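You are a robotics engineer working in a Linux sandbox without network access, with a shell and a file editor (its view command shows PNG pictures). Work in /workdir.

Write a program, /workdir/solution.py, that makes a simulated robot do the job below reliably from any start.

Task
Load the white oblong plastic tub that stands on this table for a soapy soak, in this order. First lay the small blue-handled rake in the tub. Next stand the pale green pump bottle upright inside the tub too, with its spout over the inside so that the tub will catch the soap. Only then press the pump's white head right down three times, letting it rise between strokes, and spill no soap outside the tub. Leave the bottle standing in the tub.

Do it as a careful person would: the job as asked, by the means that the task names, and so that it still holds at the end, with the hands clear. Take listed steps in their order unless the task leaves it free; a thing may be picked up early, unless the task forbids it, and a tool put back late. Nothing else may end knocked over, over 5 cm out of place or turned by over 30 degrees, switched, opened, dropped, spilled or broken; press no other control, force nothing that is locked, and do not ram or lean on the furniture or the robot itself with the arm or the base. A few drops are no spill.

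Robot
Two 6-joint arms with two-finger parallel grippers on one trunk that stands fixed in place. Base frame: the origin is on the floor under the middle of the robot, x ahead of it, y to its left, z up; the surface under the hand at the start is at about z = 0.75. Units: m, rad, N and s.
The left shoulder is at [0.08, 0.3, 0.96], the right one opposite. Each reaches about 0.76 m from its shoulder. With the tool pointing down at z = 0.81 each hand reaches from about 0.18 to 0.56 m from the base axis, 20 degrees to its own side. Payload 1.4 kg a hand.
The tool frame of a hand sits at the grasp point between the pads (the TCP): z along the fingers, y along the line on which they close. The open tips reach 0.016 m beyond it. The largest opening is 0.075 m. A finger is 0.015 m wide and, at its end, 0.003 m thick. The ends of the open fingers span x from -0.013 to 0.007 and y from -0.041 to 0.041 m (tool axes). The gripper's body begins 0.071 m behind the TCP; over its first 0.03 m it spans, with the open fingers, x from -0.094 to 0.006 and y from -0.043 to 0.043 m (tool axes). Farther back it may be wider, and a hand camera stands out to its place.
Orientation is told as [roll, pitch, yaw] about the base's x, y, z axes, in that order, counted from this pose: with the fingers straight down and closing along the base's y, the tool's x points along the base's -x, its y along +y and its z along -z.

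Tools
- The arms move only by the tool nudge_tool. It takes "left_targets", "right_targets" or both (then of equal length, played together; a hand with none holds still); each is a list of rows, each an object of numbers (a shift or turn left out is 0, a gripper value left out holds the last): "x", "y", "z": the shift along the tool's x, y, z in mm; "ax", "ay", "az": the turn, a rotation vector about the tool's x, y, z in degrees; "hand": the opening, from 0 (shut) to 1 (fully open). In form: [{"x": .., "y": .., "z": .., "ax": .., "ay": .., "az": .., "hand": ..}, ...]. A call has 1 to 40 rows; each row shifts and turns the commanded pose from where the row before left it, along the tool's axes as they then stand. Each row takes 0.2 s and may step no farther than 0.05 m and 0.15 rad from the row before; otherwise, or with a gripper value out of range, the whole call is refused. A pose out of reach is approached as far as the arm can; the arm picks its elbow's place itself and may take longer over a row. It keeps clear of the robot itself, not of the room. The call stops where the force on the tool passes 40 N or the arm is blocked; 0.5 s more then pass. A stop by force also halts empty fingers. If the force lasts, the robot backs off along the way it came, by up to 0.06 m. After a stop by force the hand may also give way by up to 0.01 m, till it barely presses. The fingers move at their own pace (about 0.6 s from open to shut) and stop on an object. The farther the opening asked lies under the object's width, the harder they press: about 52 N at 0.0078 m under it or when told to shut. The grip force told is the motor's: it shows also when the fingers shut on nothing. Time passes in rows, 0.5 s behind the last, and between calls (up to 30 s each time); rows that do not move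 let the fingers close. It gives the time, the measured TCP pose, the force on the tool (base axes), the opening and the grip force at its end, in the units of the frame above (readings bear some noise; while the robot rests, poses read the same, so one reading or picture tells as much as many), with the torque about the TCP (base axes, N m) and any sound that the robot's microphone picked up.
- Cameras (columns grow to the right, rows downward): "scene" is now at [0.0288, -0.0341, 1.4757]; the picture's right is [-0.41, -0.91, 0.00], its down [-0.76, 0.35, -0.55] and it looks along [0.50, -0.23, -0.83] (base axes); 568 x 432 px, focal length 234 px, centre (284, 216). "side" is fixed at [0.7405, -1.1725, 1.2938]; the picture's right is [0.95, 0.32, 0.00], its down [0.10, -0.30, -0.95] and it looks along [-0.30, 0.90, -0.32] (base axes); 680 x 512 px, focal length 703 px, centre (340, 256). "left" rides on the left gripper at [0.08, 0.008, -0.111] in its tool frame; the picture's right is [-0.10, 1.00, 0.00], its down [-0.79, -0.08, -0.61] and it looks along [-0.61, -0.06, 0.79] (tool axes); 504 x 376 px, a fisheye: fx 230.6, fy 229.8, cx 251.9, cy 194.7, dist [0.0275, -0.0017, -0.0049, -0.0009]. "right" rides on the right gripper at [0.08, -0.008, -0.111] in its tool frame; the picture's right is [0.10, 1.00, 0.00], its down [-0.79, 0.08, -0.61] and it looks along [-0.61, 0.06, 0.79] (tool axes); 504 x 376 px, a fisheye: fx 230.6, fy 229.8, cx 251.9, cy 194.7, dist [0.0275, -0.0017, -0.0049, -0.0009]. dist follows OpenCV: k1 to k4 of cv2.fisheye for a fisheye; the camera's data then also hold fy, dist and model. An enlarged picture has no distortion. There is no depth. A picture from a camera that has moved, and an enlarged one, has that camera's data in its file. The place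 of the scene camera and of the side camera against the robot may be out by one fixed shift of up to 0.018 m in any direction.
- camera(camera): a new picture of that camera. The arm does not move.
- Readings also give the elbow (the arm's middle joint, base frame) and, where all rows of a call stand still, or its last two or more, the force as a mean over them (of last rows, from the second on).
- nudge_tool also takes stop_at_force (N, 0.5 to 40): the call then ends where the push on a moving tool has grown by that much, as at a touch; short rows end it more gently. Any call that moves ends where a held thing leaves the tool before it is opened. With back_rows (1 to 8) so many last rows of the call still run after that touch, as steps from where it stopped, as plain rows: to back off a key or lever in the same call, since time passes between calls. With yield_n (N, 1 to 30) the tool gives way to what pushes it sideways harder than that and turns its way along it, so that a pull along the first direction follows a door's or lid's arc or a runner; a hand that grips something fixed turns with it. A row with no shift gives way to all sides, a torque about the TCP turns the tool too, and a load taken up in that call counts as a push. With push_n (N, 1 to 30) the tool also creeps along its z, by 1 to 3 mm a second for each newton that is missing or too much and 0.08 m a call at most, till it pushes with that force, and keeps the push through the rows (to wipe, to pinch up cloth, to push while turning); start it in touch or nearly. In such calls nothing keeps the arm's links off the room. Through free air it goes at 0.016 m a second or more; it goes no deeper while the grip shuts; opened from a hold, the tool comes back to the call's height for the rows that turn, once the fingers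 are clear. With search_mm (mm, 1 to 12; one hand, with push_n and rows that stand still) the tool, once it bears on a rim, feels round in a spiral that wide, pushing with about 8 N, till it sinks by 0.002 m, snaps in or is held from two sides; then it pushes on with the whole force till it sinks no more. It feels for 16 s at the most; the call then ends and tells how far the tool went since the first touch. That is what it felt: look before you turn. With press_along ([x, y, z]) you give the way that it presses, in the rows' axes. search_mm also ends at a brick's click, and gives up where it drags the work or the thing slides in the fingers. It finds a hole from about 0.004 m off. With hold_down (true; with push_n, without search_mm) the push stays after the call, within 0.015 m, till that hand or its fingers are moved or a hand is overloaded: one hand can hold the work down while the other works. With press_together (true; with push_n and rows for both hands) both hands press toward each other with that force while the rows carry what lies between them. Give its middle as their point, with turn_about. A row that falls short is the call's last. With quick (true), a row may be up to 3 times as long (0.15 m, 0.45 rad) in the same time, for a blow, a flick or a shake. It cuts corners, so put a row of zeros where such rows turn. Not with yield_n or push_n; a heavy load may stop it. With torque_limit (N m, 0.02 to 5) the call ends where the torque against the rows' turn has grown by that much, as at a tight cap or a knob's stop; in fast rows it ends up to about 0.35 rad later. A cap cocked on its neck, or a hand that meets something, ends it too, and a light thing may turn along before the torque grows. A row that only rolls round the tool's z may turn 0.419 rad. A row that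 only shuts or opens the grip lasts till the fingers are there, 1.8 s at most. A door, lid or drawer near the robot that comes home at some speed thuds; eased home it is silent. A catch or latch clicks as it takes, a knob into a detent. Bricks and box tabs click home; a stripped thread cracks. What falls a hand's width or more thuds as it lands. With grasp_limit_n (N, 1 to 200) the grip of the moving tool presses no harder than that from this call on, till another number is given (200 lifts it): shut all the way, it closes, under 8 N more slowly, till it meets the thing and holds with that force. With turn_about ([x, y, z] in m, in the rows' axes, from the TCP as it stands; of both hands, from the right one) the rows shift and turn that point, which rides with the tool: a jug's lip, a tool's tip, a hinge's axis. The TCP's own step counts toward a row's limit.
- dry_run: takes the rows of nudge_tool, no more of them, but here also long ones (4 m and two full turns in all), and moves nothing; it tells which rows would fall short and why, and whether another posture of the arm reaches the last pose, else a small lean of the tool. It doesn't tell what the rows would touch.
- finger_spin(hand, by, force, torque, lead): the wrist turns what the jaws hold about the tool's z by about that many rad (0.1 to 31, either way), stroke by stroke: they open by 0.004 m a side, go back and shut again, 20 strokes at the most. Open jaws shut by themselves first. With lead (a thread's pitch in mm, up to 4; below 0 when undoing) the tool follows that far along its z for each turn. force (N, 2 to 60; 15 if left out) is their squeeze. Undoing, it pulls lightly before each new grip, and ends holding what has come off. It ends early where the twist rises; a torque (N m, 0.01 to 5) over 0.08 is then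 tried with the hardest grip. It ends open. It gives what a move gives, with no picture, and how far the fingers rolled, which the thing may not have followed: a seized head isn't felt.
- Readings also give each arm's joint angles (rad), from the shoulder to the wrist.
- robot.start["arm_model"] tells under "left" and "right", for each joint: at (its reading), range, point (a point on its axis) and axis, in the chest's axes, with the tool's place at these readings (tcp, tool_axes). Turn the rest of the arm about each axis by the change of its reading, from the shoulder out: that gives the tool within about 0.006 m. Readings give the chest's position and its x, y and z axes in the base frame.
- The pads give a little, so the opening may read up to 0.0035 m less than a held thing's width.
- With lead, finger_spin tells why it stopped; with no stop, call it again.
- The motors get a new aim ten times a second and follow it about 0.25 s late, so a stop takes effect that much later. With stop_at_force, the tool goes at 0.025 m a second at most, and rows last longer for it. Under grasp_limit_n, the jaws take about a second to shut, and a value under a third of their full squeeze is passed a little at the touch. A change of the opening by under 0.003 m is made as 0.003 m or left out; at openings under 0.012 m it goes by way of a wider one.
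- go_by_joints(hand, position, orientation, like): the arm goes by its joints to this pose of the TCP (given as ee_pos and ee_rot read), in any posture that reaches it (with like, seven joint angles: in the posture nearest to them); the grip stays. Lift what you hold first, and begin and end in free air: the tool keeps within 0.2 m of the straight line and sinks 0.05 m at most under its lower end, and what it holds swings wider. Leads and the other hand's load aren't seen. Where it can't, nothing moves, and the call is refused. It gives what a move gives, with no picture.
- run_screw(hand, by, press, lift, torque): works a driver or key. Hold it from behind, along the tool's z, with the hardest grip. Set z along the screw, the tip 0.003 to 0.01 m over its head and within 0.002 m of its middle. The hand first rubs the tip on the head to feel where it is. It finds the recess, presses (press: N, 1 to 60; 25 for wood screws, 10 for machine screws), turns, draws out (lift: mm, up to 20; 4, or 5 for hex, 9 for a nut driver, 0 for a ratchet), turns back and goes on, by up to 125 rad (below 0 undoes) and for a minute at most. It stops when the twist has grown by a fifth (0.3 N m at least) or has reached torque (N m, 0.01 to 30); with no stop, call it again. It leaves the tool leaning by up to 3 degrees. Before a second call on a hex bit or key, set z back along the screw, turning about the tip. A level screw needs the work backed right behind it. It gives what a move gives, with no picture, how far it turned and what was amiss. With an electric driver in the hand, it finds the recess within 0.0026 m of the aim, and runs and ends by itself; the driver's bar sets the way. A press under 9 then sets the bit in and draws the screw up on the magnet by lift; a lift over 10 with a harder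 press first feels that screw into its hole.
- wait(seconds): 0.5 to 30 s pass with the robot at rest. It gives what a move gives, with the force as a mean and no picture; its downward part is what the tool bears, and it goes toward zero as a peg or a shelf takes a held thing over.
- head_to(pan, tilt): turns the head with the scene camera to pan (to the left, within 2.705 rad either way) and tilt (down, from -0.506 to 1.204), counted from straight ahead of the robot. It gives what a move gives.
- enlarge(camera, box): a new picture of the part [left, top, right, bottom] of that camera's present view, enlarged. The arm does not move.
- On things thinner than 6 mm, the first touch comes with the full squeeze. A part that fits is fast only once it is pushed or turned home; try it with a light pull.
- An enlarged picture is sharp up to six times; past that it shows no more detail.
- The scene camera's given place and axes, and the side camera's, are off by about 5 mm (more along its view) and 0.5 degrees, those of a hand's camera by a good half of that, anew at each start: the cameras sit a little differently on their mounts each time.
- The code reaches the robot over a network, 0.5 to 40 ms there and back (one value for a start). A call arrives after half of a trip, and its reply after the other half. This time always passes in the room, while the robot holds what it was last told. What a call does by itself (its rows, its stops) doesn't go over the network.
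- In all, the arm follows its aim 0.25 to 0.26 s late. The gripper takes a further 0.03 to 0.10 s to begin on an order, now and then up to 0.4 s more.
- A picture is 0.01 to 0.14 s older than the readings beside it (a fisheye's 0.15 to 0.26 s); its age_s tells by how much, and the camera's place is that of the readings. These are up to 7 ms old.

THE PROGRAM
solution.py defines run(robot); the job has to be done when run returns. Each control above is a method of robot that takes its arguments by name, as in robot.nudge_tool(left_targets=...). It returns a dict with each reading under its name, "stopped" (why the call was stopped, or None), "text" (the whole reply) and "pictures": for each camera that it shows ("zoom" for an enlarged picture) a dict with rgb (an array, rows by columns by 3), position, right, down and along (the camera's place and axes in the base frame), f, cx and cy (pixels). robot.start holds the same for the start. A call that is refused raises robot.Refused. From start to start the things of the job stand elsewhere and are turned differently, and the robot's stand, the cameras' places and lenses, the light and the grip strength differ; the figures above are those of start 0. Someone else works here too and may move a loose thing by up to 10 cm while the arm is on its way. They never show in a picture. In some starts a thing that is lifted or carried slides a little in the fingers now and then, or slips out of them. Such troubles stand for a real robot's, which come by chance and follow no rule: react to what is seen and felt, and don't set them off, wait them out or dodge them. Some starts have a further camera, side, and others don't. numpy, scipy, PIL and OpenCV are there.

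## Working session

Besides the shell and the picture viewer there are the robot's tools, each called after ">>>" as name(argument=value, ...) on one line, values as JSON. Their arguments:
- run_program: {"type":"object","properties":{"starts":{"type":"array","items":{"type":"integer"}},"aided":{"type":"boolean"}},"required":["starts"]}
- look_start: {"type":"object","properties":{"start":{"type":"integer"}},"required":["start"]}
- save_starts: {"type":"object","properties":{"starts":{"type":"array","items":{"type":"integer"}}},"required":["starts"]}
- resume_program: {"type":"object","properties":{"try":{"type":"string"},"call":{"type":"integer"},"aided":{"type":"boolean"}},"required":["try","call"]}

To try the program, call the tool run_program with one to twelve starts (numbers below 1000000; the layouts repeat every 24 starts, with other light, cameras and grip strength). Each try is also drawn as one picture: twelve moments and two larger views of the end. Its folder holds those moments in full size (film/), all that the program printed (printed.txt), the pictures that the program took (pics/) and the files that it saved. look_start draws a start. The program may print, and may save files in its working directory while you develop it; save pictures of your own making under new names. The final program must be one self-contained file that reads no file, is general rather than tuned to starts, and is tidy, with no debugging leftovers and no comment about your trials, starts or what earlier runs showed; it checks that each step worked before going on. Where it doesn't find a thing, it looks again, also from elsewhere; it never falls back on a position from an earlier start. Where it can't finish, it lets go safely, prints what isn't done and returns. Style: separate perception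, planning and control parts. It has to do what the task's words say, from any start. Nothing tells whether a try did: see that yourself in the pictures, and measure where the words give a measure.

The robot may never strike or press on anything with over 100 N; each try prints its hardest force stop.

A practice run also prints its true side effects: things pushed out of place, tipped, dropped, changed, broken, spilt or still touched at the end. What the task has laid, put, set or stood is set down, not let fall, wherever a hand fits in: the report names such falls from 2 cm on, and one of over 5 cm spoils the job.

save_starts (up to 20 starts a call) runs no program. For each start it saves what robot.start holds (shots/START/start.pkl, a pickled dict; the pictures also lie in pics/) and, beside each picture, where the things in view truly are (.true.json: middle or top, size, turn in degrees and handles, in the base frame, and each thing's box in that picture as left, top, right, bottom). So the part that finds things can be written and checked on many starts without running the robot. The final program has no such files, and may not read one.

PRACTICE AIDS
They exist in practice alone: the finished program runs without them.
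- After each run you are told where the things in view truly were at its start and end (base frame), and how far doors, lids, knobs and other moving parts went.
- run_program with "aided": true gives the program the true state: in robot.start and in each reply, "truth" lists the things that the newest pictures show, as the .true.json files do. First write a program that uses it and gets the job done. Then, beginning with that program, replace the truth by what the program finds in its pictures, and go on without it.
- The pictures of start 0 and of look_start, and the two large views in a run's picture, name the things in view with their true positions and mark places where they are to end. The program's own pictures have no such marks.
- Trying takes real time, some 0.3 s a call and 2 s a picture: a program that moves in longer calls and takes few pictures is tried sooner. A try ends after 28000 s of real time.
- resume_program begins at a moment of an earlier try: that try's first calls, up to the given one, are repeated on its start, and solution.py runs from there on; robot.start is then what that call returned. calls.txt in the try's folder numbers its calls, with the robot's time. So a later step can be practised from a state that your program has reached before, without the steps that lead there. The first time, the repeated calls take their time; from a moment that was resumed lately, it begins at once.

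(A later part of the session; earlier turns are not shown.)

```bash
cd /workdir && ls && wc -l src/*.py && cat build.py && cat src/a_geometry.py
```

```text
an.py
an1.pkl
an1.py
an2.py
build.py
dev.py
fits.py
mont.py
nt.sh
pics
runs
shots
solution.py
src
src_old1
start0
summ.py
surveys.py
t1.py
t10.py
t11.py
t12.py
t13.py
t14.py
t15.py
t16.py
t17.py
t18.py
t19.py
t2.py
t20.py
t3.py
t4.py
t5.py
t6.py
t7.py
t8.py
t9.py
tools.py
v
  396 src/a_geometry.py
  590 src/b_perception.py
   40 src/base0.py
  276 src/c_planning.py
   28 src/cam0.py
  191 src/d_control.py
  439 src/e_job.py
   29 src/exp1.py
   22 src/z_debug.py
   45 src/z_hooks.py
 2056 total
import glob,sys
mode=sys.argv[1] if len(sys.argv)>1 else ''
s=''.join(open(f).read() for f in sorted(glob.glob('/workdir/src/[a-e]_*.py')))
if mode=='final': s=''.join(l for l in s.splitlines(True) if '#DBG' not in l)
else: s+='\n\n'+open('/workdir/src/z_debug.py').read()
H={'shift':['shift rake','shift bottle','shift obstacle','shift tub for rake','shift tub for bottle','shift tub for pump'],'drop':['drop rake','drop bottle'],'droprake':['drop rake']}
if mode in H: s+=f'\nHOOKS={H[mode]!r}\n'+open('/workdir/src/z_hooks.py').read()
compile(s,'solution.py','exec')
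open('/workdir/solution.py','w').write(s);print(len(s.splitlines()),'lines')
"""Lay the rake in the tub, stand the pump bottle in it, and pump soap three times.

The head camera maps the marbled table top and finds the things on it. Each hand camera
locates itself in that map by the marbling, which removes the errors of the arm's readings.
"""
import contextlib
import copy
from dataclasses import dataclass

import cv2
import numpy as np
from scipy.spatial.transform import Rotation

SIDES = ("left", "right")
TABLE_Z = 0.75
UP = np.array([0.0, 0.0, 1.0])


# ======================================================================================
# Geometry
# ======================================================================================

def unit(v):
    return v / np.maximum(np.linalg.norm(v, axis=-1, keepdims=True), 1e-12)


def wrap(angle):
    return (angle + np.pi) % (2 * np.pi) - np.pi


def turn(vector):
    """Rotation matrices of rotation vectors."""
    vector = np.array(vector, float)
    return Rotation.from_rotvec(vector.reshape(-1, 3)).as_matrix().reshape(vector.shape + (3,))


def turn_vector(rot):
    return Rotation.from_matrix(rot).as_rotvec()


def yaw_turn(angle):
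    return turn(np.multiply.outer(angle, UP))


class Pose:
    """A rigid placement, or an array of them."""

    def __init__(self, pos=(0.0, 0.0, 0.0), rot=np.eye(3)):
        pos, rot = np.asarray(pos, float), np.asarray(rot, float)
        shape = np.broadcast_shapes(pos.shape[:-1], rot.shape[:-2])
        self.pos = np.broadcast_to(pos, shape + (3,))
        self.rot = np.broadcast_to(rot, shape + (3, 3))

    @staticmethod
    def level(x, y, z, yaw):
        return Pose(np.stack(np.broadcast_arrays(x, y, z), -1), yaw_turn(yaw))

    def __matmul__(self, other):
        return Pose(self.pos + (self.rot @ other.pos[..., None])[..., 0], self.rot @ other.rot)

    def __getitem__(self, index):
        return Pose(self.pos[index], self.rot[index])

    def __len__(self):
        return len(self.pos)

    @staticmethod
    def joined(*arrays):
        return Pose(np.concatenate([a.pos for a in arrays]), np.concatenate([a.rot for a in arrays]))

    def inverse(self):
        back = np.swapaxes(self.rot, -1, -2)
        return Pose(-(back @ self.pos[..., None])[..., 0], back)

    def place(self, points):
        """Local points (n, 3) in the outer frame."""
        return points @ np.swapaxes(self.rot, -1, -2) + self.pos[..., None, :]

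    def local(self, points):
        return (points - self.pos[..., None, :]) @ self.rot

    def shifted(self, by):
        return Pose(self.pos + by, self.rot)

    def towards(self, other, share):
        """The poses at these shares of the straight way to another pose."""
        share = np.asarray(share, float)[..., None]
        swing = turn_vector(self.rot.T @ other.rot)
        return Pose(self.pos + share * (other.pos - self.pos), self.rot @ turn(share * swing))

    def distance(self, other):
        return np.linalg.norm(self.pos - other.pos, axis=-1)

    def angle(self, other):
        trace = np.einsum("...ij,...ij->...", self.rot, other.rot)
        return np.arccos(np.clip((trace - 1) / 2, -1, 1))

    @property
    def yaw(self):
        return np.arctan2(self.rot[..., 1, 0], self.rot[..., 0, 0])

    @property
    def tilt(self):
        return np.arccos(np.clip(self.rot[..., 2, 2], -1, 1))


FINGERS_DOWN = np.diag([-1.0, 1.0, -1.0])


def tool_turn(heading, lean):
    """The tool pointing down, its camera side away from heading, the tips leaning to heading."""
    return yaw_turn(heading) @ turn(np.multiply.outer(lean, [0.0, -1.0, 0.0])) @ FINGERS_DOWN


def grid(*axes):
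    """All combinations of the axes' values, as one flat array for each axis."""
    return [a.ravel() for a in np.meshgrid(*axes, indexing="ij")]


def box_distance(points, half, radius=0.0):
    """Signed distance to a centred box with rounded edges, in two or three dimensions."""
    beyond = np.abs(points) - (np.asarray(half) - radius)
    return np.linalg.norm(np.maximum(beyond, 0), axis=-1) + np.minimum(beyond.max(-1), 0) - radius


def rod_distance(points, a, b, radius):
    a, b = np.asarray(a), np.asarray(b)
    share = np.clip((points - a) @ (b - a) / np.sum((b - a) ** 2), 0, 1)
    return np.linalg.norm(points - a - share[..., None] * (b - a), axis=-1) - radius


def upright_distance(flat_distance, z, low, high):
    """Signed distance to a flat shape that is drawn out from low to high."""
    beyond = np.stack([flat_distance, np.maximum(low - z, z - high)], -1)
    return np.linalg.norm(np.maximum(beyond, 0), axis=-1) + np.minimum(beyond.max(-1), 0)


def rounded_outline(half, radius, spacing):
    """Evenly spaced points of a rounded rectangle, with their outward normals."""
    angle = np.repeat(np.arange(4), 9) * np.pi / 2 + np.tile(np.linspace(0, np.pi / 2, 9), 4)
    corner = np.repeat([[1, 1], [-1, 1], [-1, -1], [1, -1]], 9, 0) * (np.asarray(half) - radius)
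    ring = corner + radius * np.stack([np.cos(angle), np.sin(angle)], -1)
    points, along = resample(ring, spacing)
    return points, np.stack([along[:, 1], -along[:, 0]], -1)


def resample(ring, spacing, measured=None):
    """Evenly spaced points of a closed polygon, with its direction at each."""
    measured = ring if measured is None else measured
    steps = np.linalg.norm(np.roll(measured, -1, 0) - measured, axis=1)
    ends = np.cumsum(steps)
    at = np.arange(spacing / 2, ends[-1], spacing)
    index = np.searchsorted(ends, at)
    edge = (np.roll(ring, -1, 0) - ring)[index]
    share = 1 - (ends[index] - at) / steps[index]
    return ring[index] + share[:, None] * edge, unit(edge)


def at_height(flat, z):
    return np.column_stack([flat, np.full(len(flat), z)])


def rounded_box(half, radius, centre, edge_radius=None):
    """Surface points of a box with rounded upright edges and rounded top and bottom edges."""
    edge_radius = radius if edge_radius is None else edge_radius
    sx, sy, sz, around, over = grid([-1, 1], [-1, 1], [-1, 1], np.linspace(0, np.pi / 2, 6),
                                    np.linspace(0, np.pi / 2, 5))
    out = radius - edge_radius * (1 - np.cos(over))
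    return np.stack([sx * (half[0] - radius + out * np.cos(around)),
                     sy * (half[1] - radius + out * np.sin(around)),
                     sz * (half[2] - edge_radius * (1 - np.sin(over)))], -1) + centre


def rings(*radius_and_z):
    angle = np.linspace(0, 2 * np.pi, 28, endpoint=False)
    return np.concatenate([np.stack([r * np.cos(angle), r * np.sin(angle), np.full(28, z)], -1)
                           for r, z in radius_and_z])


# ======================================================================================
# Shapes, each in a frame of its own that has its origin on the surface it rests on
# ======================================================================================

class Tub:
    """x runs along the tub."""
    HALF = np.array([0.135, 0.075])
    CORNER = 0.018
    WALL = 0.0026
    HEIGHT = 0.075
    FLOOR = 0.004
    FLOOR_HALF = np.array([0.127, 0.067])

    @classmethod
    def inside(cls, points):
        """How far points lie within the rim, seen from above."""
        return -box_distance(points[..., :2], cls.HALF - cls.WALL, cls.CORNER - cls.WALL)

    @classmethod
    def distance(cls, points):
        """Distance to the walls."""
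        flat = np.abs(cls.inside(points) + cls.WALL / 2) - cls.WALL
        return upright_distance(flat, points[..., 2], 0.0, cls.HEIGHT)


class Bottle:
    """x runs along the spout."""
    HALF = np.array([0.0277, 0.0376, 0.051])
    CORNER = 0.012
    EDGE = 0.010
    NECK = 0.016
    COLLAR_TOP = 0.127
    HEAD_BOTTOM = 0.155
    TOP = 0.171
    STROKE = 0.013
    SPOUT = np.array([[0.0, 0.0, 0.162], [0.068, 0.0, 0.158]])
    SPOUT_RADIUS = 0.004
    NOZZLE = np.array([0.068, 0.0, 0.144])

    BODY = rounded_box(HALF, CORNER, HALF[2] * UP, EDGE)
    COLLAR = rings((NECK, 2 * HALF[2]), (NECK, COLLAR_TOP))
    HEAD = rings((NECK - 0.0005, HEAD_BOTTOM), (NECK, TOP - 0.005), (0.0125, TOP))
    FOOTPRINT = at_height(rounded_outline(HALF[:2], CORNER, 0.012)[0], 0.0)
    PROBES = np.concatenate([FOOTPRINT, FOOTPRINT + 0.06 * UP, np.linspace(*SPOUT, 5)])
    HULL = np.concatenate([FOOTPRINT[::2], FOOTPRINT[::2] + 0.1 * UP, HEAD[28:56:5]])
    HEIGHT = TOP

    @classmethod
    def body_distance(cls, points):
        return box_distance(points - cls.HALF[2] * UP, cls.HALF, cls.EDGE)

    @classmethod
    def spout_distance(cls, points):
        return np.minimum(rod_distance(points, *cls.SPOUT, cls.SPOUT_RADIUS),
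                          rod_distance(points, cls.SPOUT[1], cls.NOZZLE, cls.SPOUT_RADIUS))

    @classmethod
    def neck_distance(cls, points):
        out, z = np.linalg.norm(points[..., :2], axis=-1), points[..., 2]
        return np.minimum.reduce([
            upright_distance(out - cls.NECK, z, cls.HALF[2], cls.COLLAR_TOP),
            upright_distance(out - 0.005, z, cls.HALF[2], cls.TOP),
            upright_distance(out - cls.NECK, z, cls.HEAD_BOTTOM, cls.TOP)])

    @classmethod
    def distance(cls, points):
        return np.minimum.reduce([cls.body_distance(points), cls.neck_distance(points),
                                  cls.spout_distance(points)])


class Rake:
    """The origin is under the middle of the handle; x runs to the tines."""
    HALF = np.array([0.040, 0.009, 0.0065])
    EDGE = 0.004
    TINES_END = 0.082
    TINES_HALF_WIDTH = 0.019
    HEIGHT = 2 * HALF[2]

    BODY = rounded_box(HALF, EDGE, HALF[2] * UP)
    FLANK = np.linspace([-HALF[0], HALF[1], 0.0], [TINES_END, TINES_HALF_WIDTH, 0.0], 9)
    FOOTPRINT = np.concatenate([FLANK, FLANK * [1, -1, 1]])
    PROBES = FOOTPRINT
    HULL = np.concatenate([FOOTPRINT[::2], FOOTPRINT[::2] + HEIGHT * UP])

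    @classmethod
    def half_width(cls, x):
        return np.interp(x, [cls.HALF[0], cls.TINES_END], [cls.HALF[1], cls.TINES_HALF_WIDTH])

    @classmethod
    def distance(cls, points):
        x, y, z = np.moveaxis(points, -1, 0)
        across = np.abs(y) - cls.half_width(x)
        flat = upright_distance(across, x, -cls.HALF[0], cls.TINES_END)
        return upright_distance(flat, z, 0.0, cls.HEIGHT)


class Hand:
    """In the tool frame. A finger is a plate; its profile is given in x and z."""
    OPENING = 0.075
    TIP = 0.016
    PALM = -0.052
    BLADE = np.array([[0.007, 0.016], [-0.006, 0.016], [-0.049, -0.025], [-0.049, PALM],
                      [0.007, PALM]])
    TAIL = np.array([[-0.049, -0.025], [-0.093, -0.040], [-0.093, PALM], [-0.049, PALM]])
    CAMERA = np.array([0.087, 0.0, -0.120])
    WRIST = np.array([-0.044, 0.0, -0.1663])

    @classmethod
    def finger(cls, profile, sign, gap):
        """Points on both faces of a finger, at these places of its profile."""
        x, z = profile.T
        thickness = np.interp(z, [-0.043, -0.010, cls.TIP], [0.022, 0.008, 0.003])
        return np.concatenate([np.stack([x, sign * (gap / 2 + t), z], -1)
                               for t in (0 * thickness, thickness)])

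    @classmethod
    def palm(cls, gap, xs=(-0.094, 0.006), shares=(-1, 1)):
        half = max(0.043, gap / 2 + 0.022)
        return np.stack(grid(xs, half * np.array(shares), [cls.PALM, -0.075]), -1)

    @classmethod
    def probes(cls, gap):
        """Balls that cover the hand, as rows of x, y, z and radius."""
        profile = np.concatenate([cls.BLADE[:2], resample(cls.BLADE, 0.012)[0],
                                  resample(cls.TAIL, 0.016)[0]])
        points = np.concatenate([cls.finger(profile, -1, gap), cls.finger(profile, 1, gap),
                                 cls.palm(gap, np.linspace(-0.094, 0.006, 5), np.linspace(-1, 1, 7))])
        balls = [[*cls.CAMERA, 0.025], [0.03, 0.0, -0.125, 0.025], [cls.WRIST[0], 0.0, -0.11, 0.04],
                 [*cls.WRIST, 0.045]]
        return np.concatenate([at_height(points, 0.0), balls])


class Beam:
    """The beam that bears the arms, in the base frame."""
    HEIGHT = 0.89

    @classmethod
    def distance(cls, points):
        return upright_distance(points[..., 0] - 0.15, points[..., 2], 0.0, cls.HEIGHT)


class Arm:
    """Kinematics of one arm, and how the tool truly lies against its readings."""
    UPPER, FORE, LINK, SHOULDER_OUT, CRANK = 0.264, 0.2522, 0.074, 0.02, 0.2403
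    LIMITS = np.array([[-1.7, 1.7], [-1.535, 2.059], [0.035, 3.054], [-1.535, 1.535],
                       [-1.535, 1.535], [-2.059, 2.059]])
    MOTOR_RADIUS = 0.038
    STIFFNESS = np.array([80.0, 80.0, 80.0, 10.0, 10.0, 10.0])

    def __init__(self, side):
        self.sign = 1 if side == "left" else -1
        self.base = np.array([0.06, 0.3 * self.sign, 0.96])
        self.error = Pose()

    def as_true(self, read):
        return Pose(read.pos + self.error.pos, read.rot @ self.error.rot)

    def as_read(self, tool):
        return Pose(tool.pos - self.error.pos, tool.rot @ self.error.rot.T)

    def calibrate(self, read, tool):
        self.error = Pose(tool.pos - read.pos, read.rot.T @ tool.rot)

    def solve(self, tool):
        """For tool poses: the spare reach, the joints' angles, and each joint's place and axis."""
        tool = self.as_read(tool)
        wrist = (tool @ Pose(Hand.WRIST)).pos
        out = unit((wrist - self.base) * [1, 1, 0])
        aside = np.cross(UP, out)
        fingers = tool.rot[..., 2]
        swing = np.sum(fingers * aside, -1)
        link = unit(fingers - swing[..., None] * aside)
        hinge = np.cross(link, aside)
        shoulder = self.base + self.SHOULDER_OUT * out
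        forearm_end = wrist - self.LINK * link
        ahead, up = np.sum((forearm_end - shoulder) * out, -1), (forearm_end - shoulder)[..., 2]
        span = np.hypot(ahead, up)
        bend = np.arccos(np.clip((span ** 2 - self.UPPER ** 2 - self.FORE ** 2)
                                 / (2 * self.UPPER * self.FORE), -1, 1))
        rise = np.arctan2(up, ahead) + np.arctan2(self.FORE * np.sin(bend),
                                                  self.UPPER + self.FORE * np.cos(bend))
        elbow = shoulder + self.UPPER * (np.cos(rise)[..., None] * out + np.sin(rise)[..., None] * UP)
        link_rise = np.arctan2(np.sum(link * out, -1), -link[..., 2]) - np.pi / 2
        roll = np.arctan2(np.sum(tool.rot[..., 1] * hinge, -1), -np.sum(tool.rot[..., 0] * hinge, -1))
        angles = np.stack([np.arctan2(out[..., 1], out[..., 0]), np.pi / 2 - rise, bend + self.CRANK,
                           rise - bend - link_rise - self.CRANK, np.arcsin(swing), roll], -1)
        places = np.stack([np.broadcast_to(self.base, wrist.shape), shoulder, elbow, forearm_end,
                           wrist, wrist], -2)
        axes = np.stack([np.broadcast_to(UP, wrist.shape), aside, aside, aside, hinge, fingers], -2)
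        return self.UPPER + self.FORE - span, angles, places, axes

    def motors(self, tool):
        """The centres of balls that cover the wrist's motors."""
        _, _, places, axes = self.solve(tool)
        wrist, hinge = places[..., 4, :], axes[..., 4, :]
        return np.stack([places[..., 3, :], wrist + 0.045 * hinge, wrist + 0.07 * hinge], -2) + self.error.pos

    def braced(self, tool, force):
        """What to command so that the soft joints hold the tool there under an upward force."""
        _, _, places, axes = self.solve(tool)
        read = self.as_read(tool)
        shifts = np.cross(axes, read.pos[..., None, :] - places)
        give = np.asarray(force)[..., None, None] * shifts[..., 2:] / self.STIFFNESS[:, None]
        return Pose(read.pos - np.sum(give * shifts, -2), turn(-np.sum(give * axes, -2)) @ read.rot)

    def polar(self, tool):
        """A pose as bearing, radius, height, heading against the bearing, and the turn left over."""
        x, y, _ = tool.pos - self.base
        bearing, heading = np.arctan2(y, x), np.arctan2(-tool.rot[0, 1], tool.rot[1, 1])
        rest = turn_vector(yaw_turn(-heading) @ tool.rot @ FINGERS_DOWN)
        return np.array([bearing, np.hypot(x, y), tool.pos[2], wrap(heading - bearing), *rest])

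    def from_polar(self, values):
        bearing, radius, z, heading = np.moveaxis(values[..., :4], -1, 0)
        level = Pose.level(self.base[0] + radius * np.cos(bearing),
                           self.base[1] + radius * np.sin(bearing), z, bearing + heading)
        return level @ Pose(rot=turn(values[..., 4:]) @ FINGERS_DOWN)
```

```bash
cd /workdir && sed -n 1,420p src/b_perception.py
```

```text
# ======================================================================================
# Perception
# ======================================================================================

class View:
    """A white-balanced picture and its camera, pinhole or fisheye."""

    def __init__(self, picture):
        u, _, vt = np.linalg.svd(np.array([picture[k] for k in ("right", "down", "along")]).T)
        self.pose = Pose(picture["position"], u @ vt)
        self.focal = np.array([picture["f"], picture.get("fy", picture["f"])])
        self.centre = np.array([picture["cx"], picture["cy"]]) - 0.5
        self.fisheye = np.array(picture["dist"]) if picture.get("model") == "fisheye" else None
        rgb = cv2.GaussianBlur(np.asarray(picture["rgb"], np.float32), (0, 0), 0.8) + 1
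        lit = rgb.mean(2) > 25
        if lit.any():
            rgb /= np.median((rgb / rgb[..., 1:2])[lit], 0)
        self.rgb, self.grey = rgb, rgb.mean(2)
        self.usable = np.ones(self.grey.shape, np.float32)
        if self.fisheye is not None:
            rows, columns = np.indices(self.grey.shape)
            out = np.hypot(columns - self.centre[0], rows - self.centre[1]) / self.focal[0]
            self.usable[out > 1.06] = 0

    def seen_from(self, pose):
        view = copy.copy(self)
        view.pose = pose
        return view

    def without(self, *bodies):
        """The view with what lies behind these convex bodies marked as unusable."""
        view = copy.copy(self)
        view.usable = self.usable.copy()
        for corners in bodies:
            view.hide(corners, 4)
        return view

    def _distorted(self, angle):
        return angle * np.polyval([*self.fisheye[::-1], 1.0], angle ** 2)

    def project(self, points):
        local = (points - self.pose.pos) @ self.pose.rot
        if self.fisheye is None:
            return local[..., :2] / np.maximum(local[..., 2:], 1e-6) * self.focal + self.centre
        out = np.maximum(np.linalg.norm(local[..., :2], axis=-1), 1e-9)
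        angle = np.minimum(np.arctan2(out, local[..., 2]), 1.45)
        return local[..., :2] * (self._distorted(angle) / out)[..., None] * self.focal + self.centre

    def rays(self, pixels):
        flat = (np.asarray(pixels, float) - self.centre) / self.focal
        out = np.maximum(np.linalg.norm(flat, axis=-1, keepdims=True), 1e-9)
        if self.fisheye is None:
            angle = np.arctan(out)
        else:
            angle = out
            for _ in range(5):
                angle = angle * out / self._distorted(angle)
        return np.concatenate([flat / out * np.sin(angle), np.cos(angle)], -1) @ self.pose.rot.T

    def on_level(self, pixels, z):
        """Where the rays through these pixels meet the height z."""
        rays = self.rays(pixels)
        return self.pose.pos + rays * (z - self.pose.pos[2]) / np.minimum(rays[..., 2:], -1e-3)

    def pixel_size(self, point):
        return np.linalg.norm(point - self.pose.pos, axis=-1) / self.focal[0]

    def sample(self, points, *images):
        """The images' values at a two-dimensional array of points, and where they are usable."""
        pixels = np.clip(self.project(points), -9, 9999).astype(np.float32)
        values = [cv2.remap(image, pixels[..., 0], pixels[..., 1], cv2.INTER_LINEAR)
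                  for image in (*images, self.usable)]
        return *values[:-1], values[-1] > 0.99

    def hide(self, corners, margin):
        """Marks what lies behind a convex body as unusable."""
        share = np.linspace(0, 1, 5)[:, None, None, None]
        points = (share * corners[:, None] + (1 - share) * corners).reshape(-1, 3)
        hull = cv2.convexHull(np.round(self.project(points)).astype(np.int32))
        cv2.fillConvexPoly(self.usable, hull, 0)
        cv2.polylines(self.usable, [hull], True, 0, 2 * margin)

    def hide_hand(self, tool, gap):
        for sign in (-1, 1):
            for profile in (Hand.BLADE, Hand.TAIL):
                self.hide(tool.place(Hand.finger(profile, sign, gap)), 6)
        self.hide(tool.place(Hand.palm(gap) - 0.004 * UP), 3)
        self.hide(tool.place(rings((0.04, -0.07), (0.04, -0.16)) + [-0.044, 0, 0]), 3)


def solve_twist(jacobian, misses, scale, pull, sigma):
    """Robust least squares for a shift and a turn, which priors (pull, sigma) hold back."""
    free = np.flatnonzero(sigma)
    twist = np.zeros(6)
    prior = np.diag(1 / np.square(sigma[free]))
    for width in scale * np.array([4.0, 2.0, 1.5, 1.0, 1.0]):
        weight = 1 / (1 + np.square((misses - jacobian @ twist) / width))
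        weighted = jacobian[:, free].T * weight / (3 * scale) ** 2
        twist[free] = np.linalg.solve(weighted @ jacobian[:, free] + prior,
                                      weighted @ misses + prior @ pull[free])
    return twist


def twisted(pose, twist):
    return pose @ Pose(twist[:3], turn(twist[3:]))


def twist_between(start, end):
    step = start.inverse() @ end
    return np.concatenate([step.pos, turn_vector(step.rot)])


def peak_offset(before, at, after):
    return np.clip(0.5 * (before - after) / np.minimum(before - 2 * at + after, -1e-9), -0.5, 0.5)


class TableMap:
    """The table top's marbling, seen from above, in which a hand camera can locate itself."""
    CELL = 0.0015
    PATCH = 12

    def __init__(self, views):
        xs, ys = np.arange(0.15, 0.68, self.CELL), np.arange(-0.62, 0.62, self.CELL)
        self.points = np.stack(np.broadcast_arrays(xs[:, None], ys, TABLE_Z), -1)
        self.grey = np.zeros(self.points.shape[:2], np.float32)
        self.marbling = np.zeros_like(self.grey)
        self.tint = np.ones_like(self.grey)
        for view in views:
            grey, marbling, seen = self._from_above(view)
            inner = cv2.erode(seen.astype(np.uint8), np.ones((9, 9))) > 0
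            tint, _ = view.sample(self.points, np.ptp(view.rgb, axis=2) / view.grey)
            self.grey[inner], self.marbling[inner] = grey[inner], marbling[inner]
            self.tint[inner] = tint[inner]
        self.room = self._bare_room()

    def _bare_room(self):
        """For each cell, the distance to the table's front edge or to anything but marble."""
        veins = np.abs(np.gradient(cv2.GaussianBlur(self.marbling, (0, 0), 1.5), axis=1))
        veins = np.percentile(veins[:, 200:700], 40, axis=1)
        front = np.cumsum(0.5 * np.percentile(veins, 70) - veins)[:200].argmax() + 2
        grey, tint = (cv2.GaussianBlur(image, (0, 0), 2) for image in (self.grey, self.tint))
        bare = (tint < 0.16) & (grey < 1.7 * np.median(grey[front:front + 130, 200:700]))
        bare[:front] = False
        return self.CELL * cv2.distanceTransform(bare.astype(np.uint8), cv2.DIST_L2, 5)

    def room_at(self, points):
        cells = np.round((points - self.points[0, 0])[..., :2] / self.CELL).astype(int)
        return self.room[tuple(np.moveaxis(np.clip(cells, 0, np.array(self.room.shape) - 1), -1, 0))]

    def _from_above(self, view):
        grey, seen = view.sample(self.points, view.grey)
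        weight = seen.astype(np.float32)
        log = np.log(grey + 5) * weight

        def smooth(sigma):
            return (cv2.GaussianBlur(log, (0, 0), sigma)
                    / (cv2.GaussianBlur(weight, (0, 0), sigma) + 1e-3))

        return grey, (smooth(0.9) - smooth(6.0)) * weight, seen

    def _matches(self, view, search):
        """Pairs of table points: where the view puts a patch, and where the map has it."""
        _, marbling, seen = self._from_above(view)
        half, reach = self.PATCH, self.PATCH + int(search / self.CELL)
        seen &= view.pixel_size(self.points) * view.focal[0] < 0.5
        whole = cv2.erode(seen.astype(np.uint8), np.ones((2 * half + 1,) * 2), borderValue=0)
        pairs = []
        for i, j in np.argwhere(whole[::11, ::11]) * 11:
            patch = marbling[i - half:i + half + 1, j - half:j + half + 1]
            if np.abs(patch).max() > 0.45 or patch.std() < 0.022:
                continue
            top, left = max(0, i - reach), max(0, j - reach)
            likeness = cv2.matchTemplate(self.marbling[top:i + reach + 1, left:j + reach + 1],
                                         patch, cv2.TM_CCOEFF_NORMED)
            a, b = np.unravel_index(likeness.argmax(), likeness.shape)
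            if likeness[a, b] > 0.65 and 0 < a < len(likeness) - 1 and 0 < b < len(likeness.T) - 1:
                shift = [top + half + a - i + peak_offset(*likeness[a - 1:a + 2, b]),
                         left + half + b - j + peak_offset(*likeness[a, b - 1:b + 2]), 0]
                pairs.append([self.points[i, j], self.points[i, j] + self.CELL * np.array(shift)])
        return np.reshape(pairs, (-1, 2, 3))

    def locate(self, view, doubt):
        """The camera's true pose, or None. doubt is how far the view's pose may be out."""
        guess, sigma = view.pose, np.repeat([doubt, 0.03], 3)
        for search in (doubt + 0.025, 0.012, 0.005):
            pairs = self._matches(view, search)
            if len(pairs) < 12:
                return None
            pixels, points = view.project(pairs[:, 0]), pairs[:, 1]
            if search > 0.02:
                view = view.seen_from(view.pose.shifted(commonest(points - pairs[:, 0], 0.008)))
            for scale in (3.0, 1.0, 0.5) if search > 0.02 else (0.5,):
                now = view.project(points)
                jacobian = np.stack([(view.seen_from(twisted(view.pose, 1e-5 * step))
                                      .project(points) - now).ravel() / 1e-5
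                                     for step in np.eye(6)], 1)
                twist = solve_twist(jacobian, (pixels - now).ravel(), scale,
                                    twist_between(view.pose, guess), sigma)
                view = view.seen_from(twisted(view.pose, twist))
        agree = np.linalg.norm(view.project(points) - pixels, axis=1) < 1.0
        self.debug = (agree.sum(), len(agree))  #DBG
        if agree.sum() < max(16, 0.5 * len(agree)) or view.pose.angle(guess) > 0.2:
            return None
        return view.pose


def commonest(values, width):
    near = np.linalg.norm(values[:, None] - values, axis=-1) < width
    return values[near[near.sum(1).argmax()]].mean(0)


def silhouette(view, points, spacing):
    """Points on the outline of a convex body, and their outward normals across the rays."""
    axis = unit(points.mean(0) - view.pose.pos)
    first = unit(np.cross(axis, view.pose.rot[:, 1]))
    rays = points - view.pose.pos
    flat = rays @ np.stack([first, np.cross(axis, first)], 1) / (rays @ axis)[:, None]
    flat *= np.mean(rays @ axis)
    hull = cv2.convexHull((1000 * flat).astype(np.float32), returnPoints=False)[:, 0]
    outline, along = resample(points[hull], spacing, flat[hull])
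    normals = unit(np.cross(outline - view.pose.pos, along))
    return outline, normals * np.sign(np.sum(normals * (outline - points.mean(0)), 1))[:, None]


def ray_clearance(view, points, pose, distance, reach):
    """The least distance to a body on the rays through the points, within reach towards the eye."""
    steps = np.linspace(0.02, 1, 50)[:, None, None] * reach
    return distance(pose.local(points + steps * unit(view.pose.pos - points))).min(0)


def cross_sections(view, points, normals, reach, *images):
    """The images along the normals, in half-pixel steps."""
    step = view.pixel_size(points.mean(0)) / 2
    count = int(reach / step) + 7
    offsets = step * np.arange(-count, count + 1)
    *values, usable = view.sample(points[:, None] + offsets[:, None] * normals[:, None], *images)
    return offsets, usable, *values


def best_edges(offsets, strength, reach):
    """In each row the offset of the strongest near edge, and whether there is one."""
    peaks = (strength >= np.roll(strength, 1, 1)) & (strength >= np.roll(strength, -1, 1))
    score = peaks * strength * np.maximum(1 - 0.6 * np.square(offsets / reach), 0)
    score[:, :6] = score[:, -6:] = 0
    rows, best = np.arange(len(score)), np.clip(score.argmax(1), 1, len(offsets) - 2)
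    fine = peak_offset(*(strength[rows, best + k] for k in (-1, 0, 1)))
    return offsets[best] + fine * (offsets[1] - offsets[0]), score[rows, best] > 0, best


def across(values, by):
    """Each sample's inner neighbour and outer neighbour."""
    return np.roll(values, by, 1), np.roll(values, -by, 1)


@dataclass
class Edges:
    """Outline points of a thing and how far along their normals the picture shows them."""
    points: np.ndarray
    normals: np.ndarray
    offsets: np.ndarray
    found: np.ndarray
    pixel: np.ndarray

    @property
    def matched(self):
        return self.found & (np.abs(self.offsets) < np.maximum(1.5 * self.pixel, 0.0012))


@dataclass
class Colour:
    """A hue, as the ranges of log(green / red) and log(blue / green)."""
    green_red: tuple
    blue_green: tuple
    channel: int

    def mask(self, view):
        red, green, blue = np.moveaxis(np.log(cv2.GaussianBlur(view.rgb, (0, 0), 0.8) + 1), 2, 0)
        return ((green - red > self.green_red[0]) & (green - red < self.green_red[1])
                & (blue - green > self.blue_green[0]) & (blue - green < self.blue_green[1])
                & (view.grey > 12) & (view.usable > 0))

    def blobs(self, view):
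        """The pixels of each patch of this colour, the largest first."""
        mask = cv2.morphologyEx(self.mask(view).astype(np.uint8), cv2.MORPH_OPEN, np.ones((3, 3)))
        _, labels, stats, _ = cv2.connectedComponentsWithStats(mask)
        order = np.argsort(-stats[1:, cv2.CC_STAT_AREA])[:6] + 1
        return [np.argwhere(labels == k)[:, ::-1] for k in order]

    def edges(self, view, points, normals, reach):
        """Where this colour ends along the normals."""
        chroma = view.rgb[..., self.channel] - view.rgb[..., 0]
        offsets, usable, chroma, grey = cross_sections(view, points, normals, reach, chroma,
                                                       view.grey)
        inner, outer = across(chroma / np.maximum(grey, 8), 5)
        ends = (inner > 0.6 * self.green_red[0] + 0.03) & (outer < 0.6 * inner)
        ends &= np.logical_and(*across(usable, 4))
        fall = np.subtract(*across(chroma, 2))
        offset, found, best = best_edges(offsets, np.maximum(fall, 0), reach)
        masked, masked_found, _ = best_edges(offsets, np.maximum(fall, 0) * ends, reach)
        plain = found & ends[np.arange(len(best)), best]
        seen = usable[:, len(offsets) // 2]
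        return Edges(points[seen], normals[seen], np.where(plain, offset, masked)[seen],
                     (plain | masked_found)[seen], view.pixel_size(points[seen]))


PALE_GREEN = Colour((0.15, 0.48), (-0.21, 0.02), 1)
BLUE = Colour((0.26, 0.80), (0.11, 0.37), 2)
GREEN_GLOW = 0.045  # Up to this height the tub takes on the colour of a bottle that stands in it.
NO_EDGES = Edges(np.zeros((0, 3)), np.zeros((0, 3)), np.zeros(0), np.zeros(0, bool), np.zeros(0))


def lies_in(tub, point):
    return tub is not None and Tub.inside(tub.local(point[None]))[0] > 0


def clear_of_tub(view, points, tub):
    if tub is None:
        return np.ones(len(points), bool)
    return ray_clearance(view, points, tub, Tub.distance, 0.15) > 0.001


def rake_edges(view, pose, reach, tub=None):
    points, normals = silhouette(view, pose.place(Rake.BODY), 0.002)
    keep = clear_of_tub(view, points, tub)
    return BLUE.edges(view, points[keep], normals[keep], reach) if keep.any() else NO_EDGES


def bottle_edges(view, pose, reach, tub=None):
    """The green body's outline, against the room and against the white collar and head."""
    points, normals = silhouette(view, pose.place(Bottle.BODY), 0.003)

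    def pump_distance(local):
        return np.minimum(Bottle.neck_distance(local), Bottle.spout_distance(local))

    keep = ray_clearance(view, points, pose, pump_distance, 0.15) > 0.002
    keep &= clear_of_tub(view, points, tub)
    if lies_in(tub, pose.pos):
        keep &= points[:, 2] > tub.pos[2] + GREEN_GLOW
    parts = [(points[keep], normals[keep])]
    for part in (Bottle.COLLAR, Bottle.HEAD):
        points, normals = silhouette(view, pose.place(part), 0.002)
        beside = points + 0.003 * normals
        keep = ray_clearance(view, beside, pose, Bottle.body_distance, -0.15) < -0.001
        for way in (-0.1, 0.1):
            keep &= ray_clearance(view, beside, pose, pump_distance, way) > 0.001
        parts.append((points[keep], -normals[keep]))
    return PALE_GREEN.edges(view, *(np.concatenate(p) for p in zip(*parts)), reach)


def tub_edges(view, pose, reach, tub=None):
    """The rim is a bright line: grey falls off outside of it and inside of it."""
    flat, outward = rounded_outline(Tub.HALF - Tub.WALL / 2, Tub.CORNER - Tub.WALL / 2, 0.005)
    points = pose.place(at_height(flat, Tub.HEIGHT))
    outward = at_height(outward, 0.0) @ pose.rot.T
    normals = unit(np.cross(points - view.pose.pos, np.cross(pose.rot[:, 2], outward)))
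    slant = np.sum(normals * outward, 1)
    normals *= np.sign(slant)[:, None]
    offsets, usable, grey = cross_sections(view, points, normals, reach, view.grey)
    fall = np.subtract(*across(grey, 2))
    rows = np.arange(len(points))
    bright = np.maximum(*across(grey, 3))
    clear = np.logical_and(*across(usable, 4)) & (np.abs(fall) > 0.025 * bright + 1)
    clear &= bright > 0.45 * np.percentile(view.grey, 95)
    offset, found, best = best_edges(offsets, np.sqrt(np.abs(fall)) * clear, reach)
    pixel = view.pixel_size(points)
    offset -= np.sign(fall[rows, best]) * np.maximum(Tub.WALL / 2 * np.abs(slant), 0.6 * pixel)
    seen = usable[:, len(offsets) // 2]
    return Edges(points[seen], normals[seen], offset[seen], found[seen], pixel[seen])


# How far a thing may be from the guess: along and about its own axes.
RESTING = np.array([0.03, 0.03, 0.0, 0.0, 0.0, 0.5])
NEARLY_RESTING = np.array([0.03, 0.03, 0.003, 0.0, 0.0, 0.5])
LEVEL = np.array([0.03, 0.03, 0.02, 0.0, 0.0, 0.5])
FIRMLY_HELD = np.array([0.004, 0.004, 0.002, 0.02, 0.015, 0.05])
LOOSELY_HELD = np.array([0.02, 0.005, 0.01, 0.03, 0.2, 0.1])


@dataclass
class Fit:
    pose: Pose
    edges: Edges

    @property
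    def share(self):
        """How much of the outline that should show does show."""
        return self.edges.matched.sum() / max(len(self.edges.points), 25)

    @property
    def support(self):
        """The outline points that speak for the pose, less those that speak against it."""
        return np.sum(np.where(self.edges.matched, 1.0, -0.7))


def fit_outline(edges_of, views, guess, sigma=RESTING, tub=None,
                reaches=(0.012, 0.008, 0.005, 0.003)):
    """Moves a thing's model till its outline lies on the edges in the views."""
    def gather(pose, reach):
        parts = [edges_of(view, pose, reach, tub) for view in views]
        return Edges(*(np.concatenate(f) for f in zip(*(vars(p).values() for p in parts))))

    pose = guess
    for reach in reaches:
        edges = gather(pose, reach)
        normals = edges.normals @ pose.rot
        jacobian = np.hstack([normals, np.cross(pose.local(edges.points), normals)])
        pixel = np.maximum(edges.pixel, 0.0005)
        twist = solve_twist((jacobian / pixel[:, None])[edges.found],
                            (edges.offsets / pixel)[edges.found], max(0.6, 200 * reach),
                            twist_between(pose, guess), sigma)
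        pose = twisted(pose, twist)
    return Fit(pose, gather(pose, reaches[-1]))


def on_table(point):
    return 0.15 < point[0] < 0.75 and abs(point[1]) < 0.62
```

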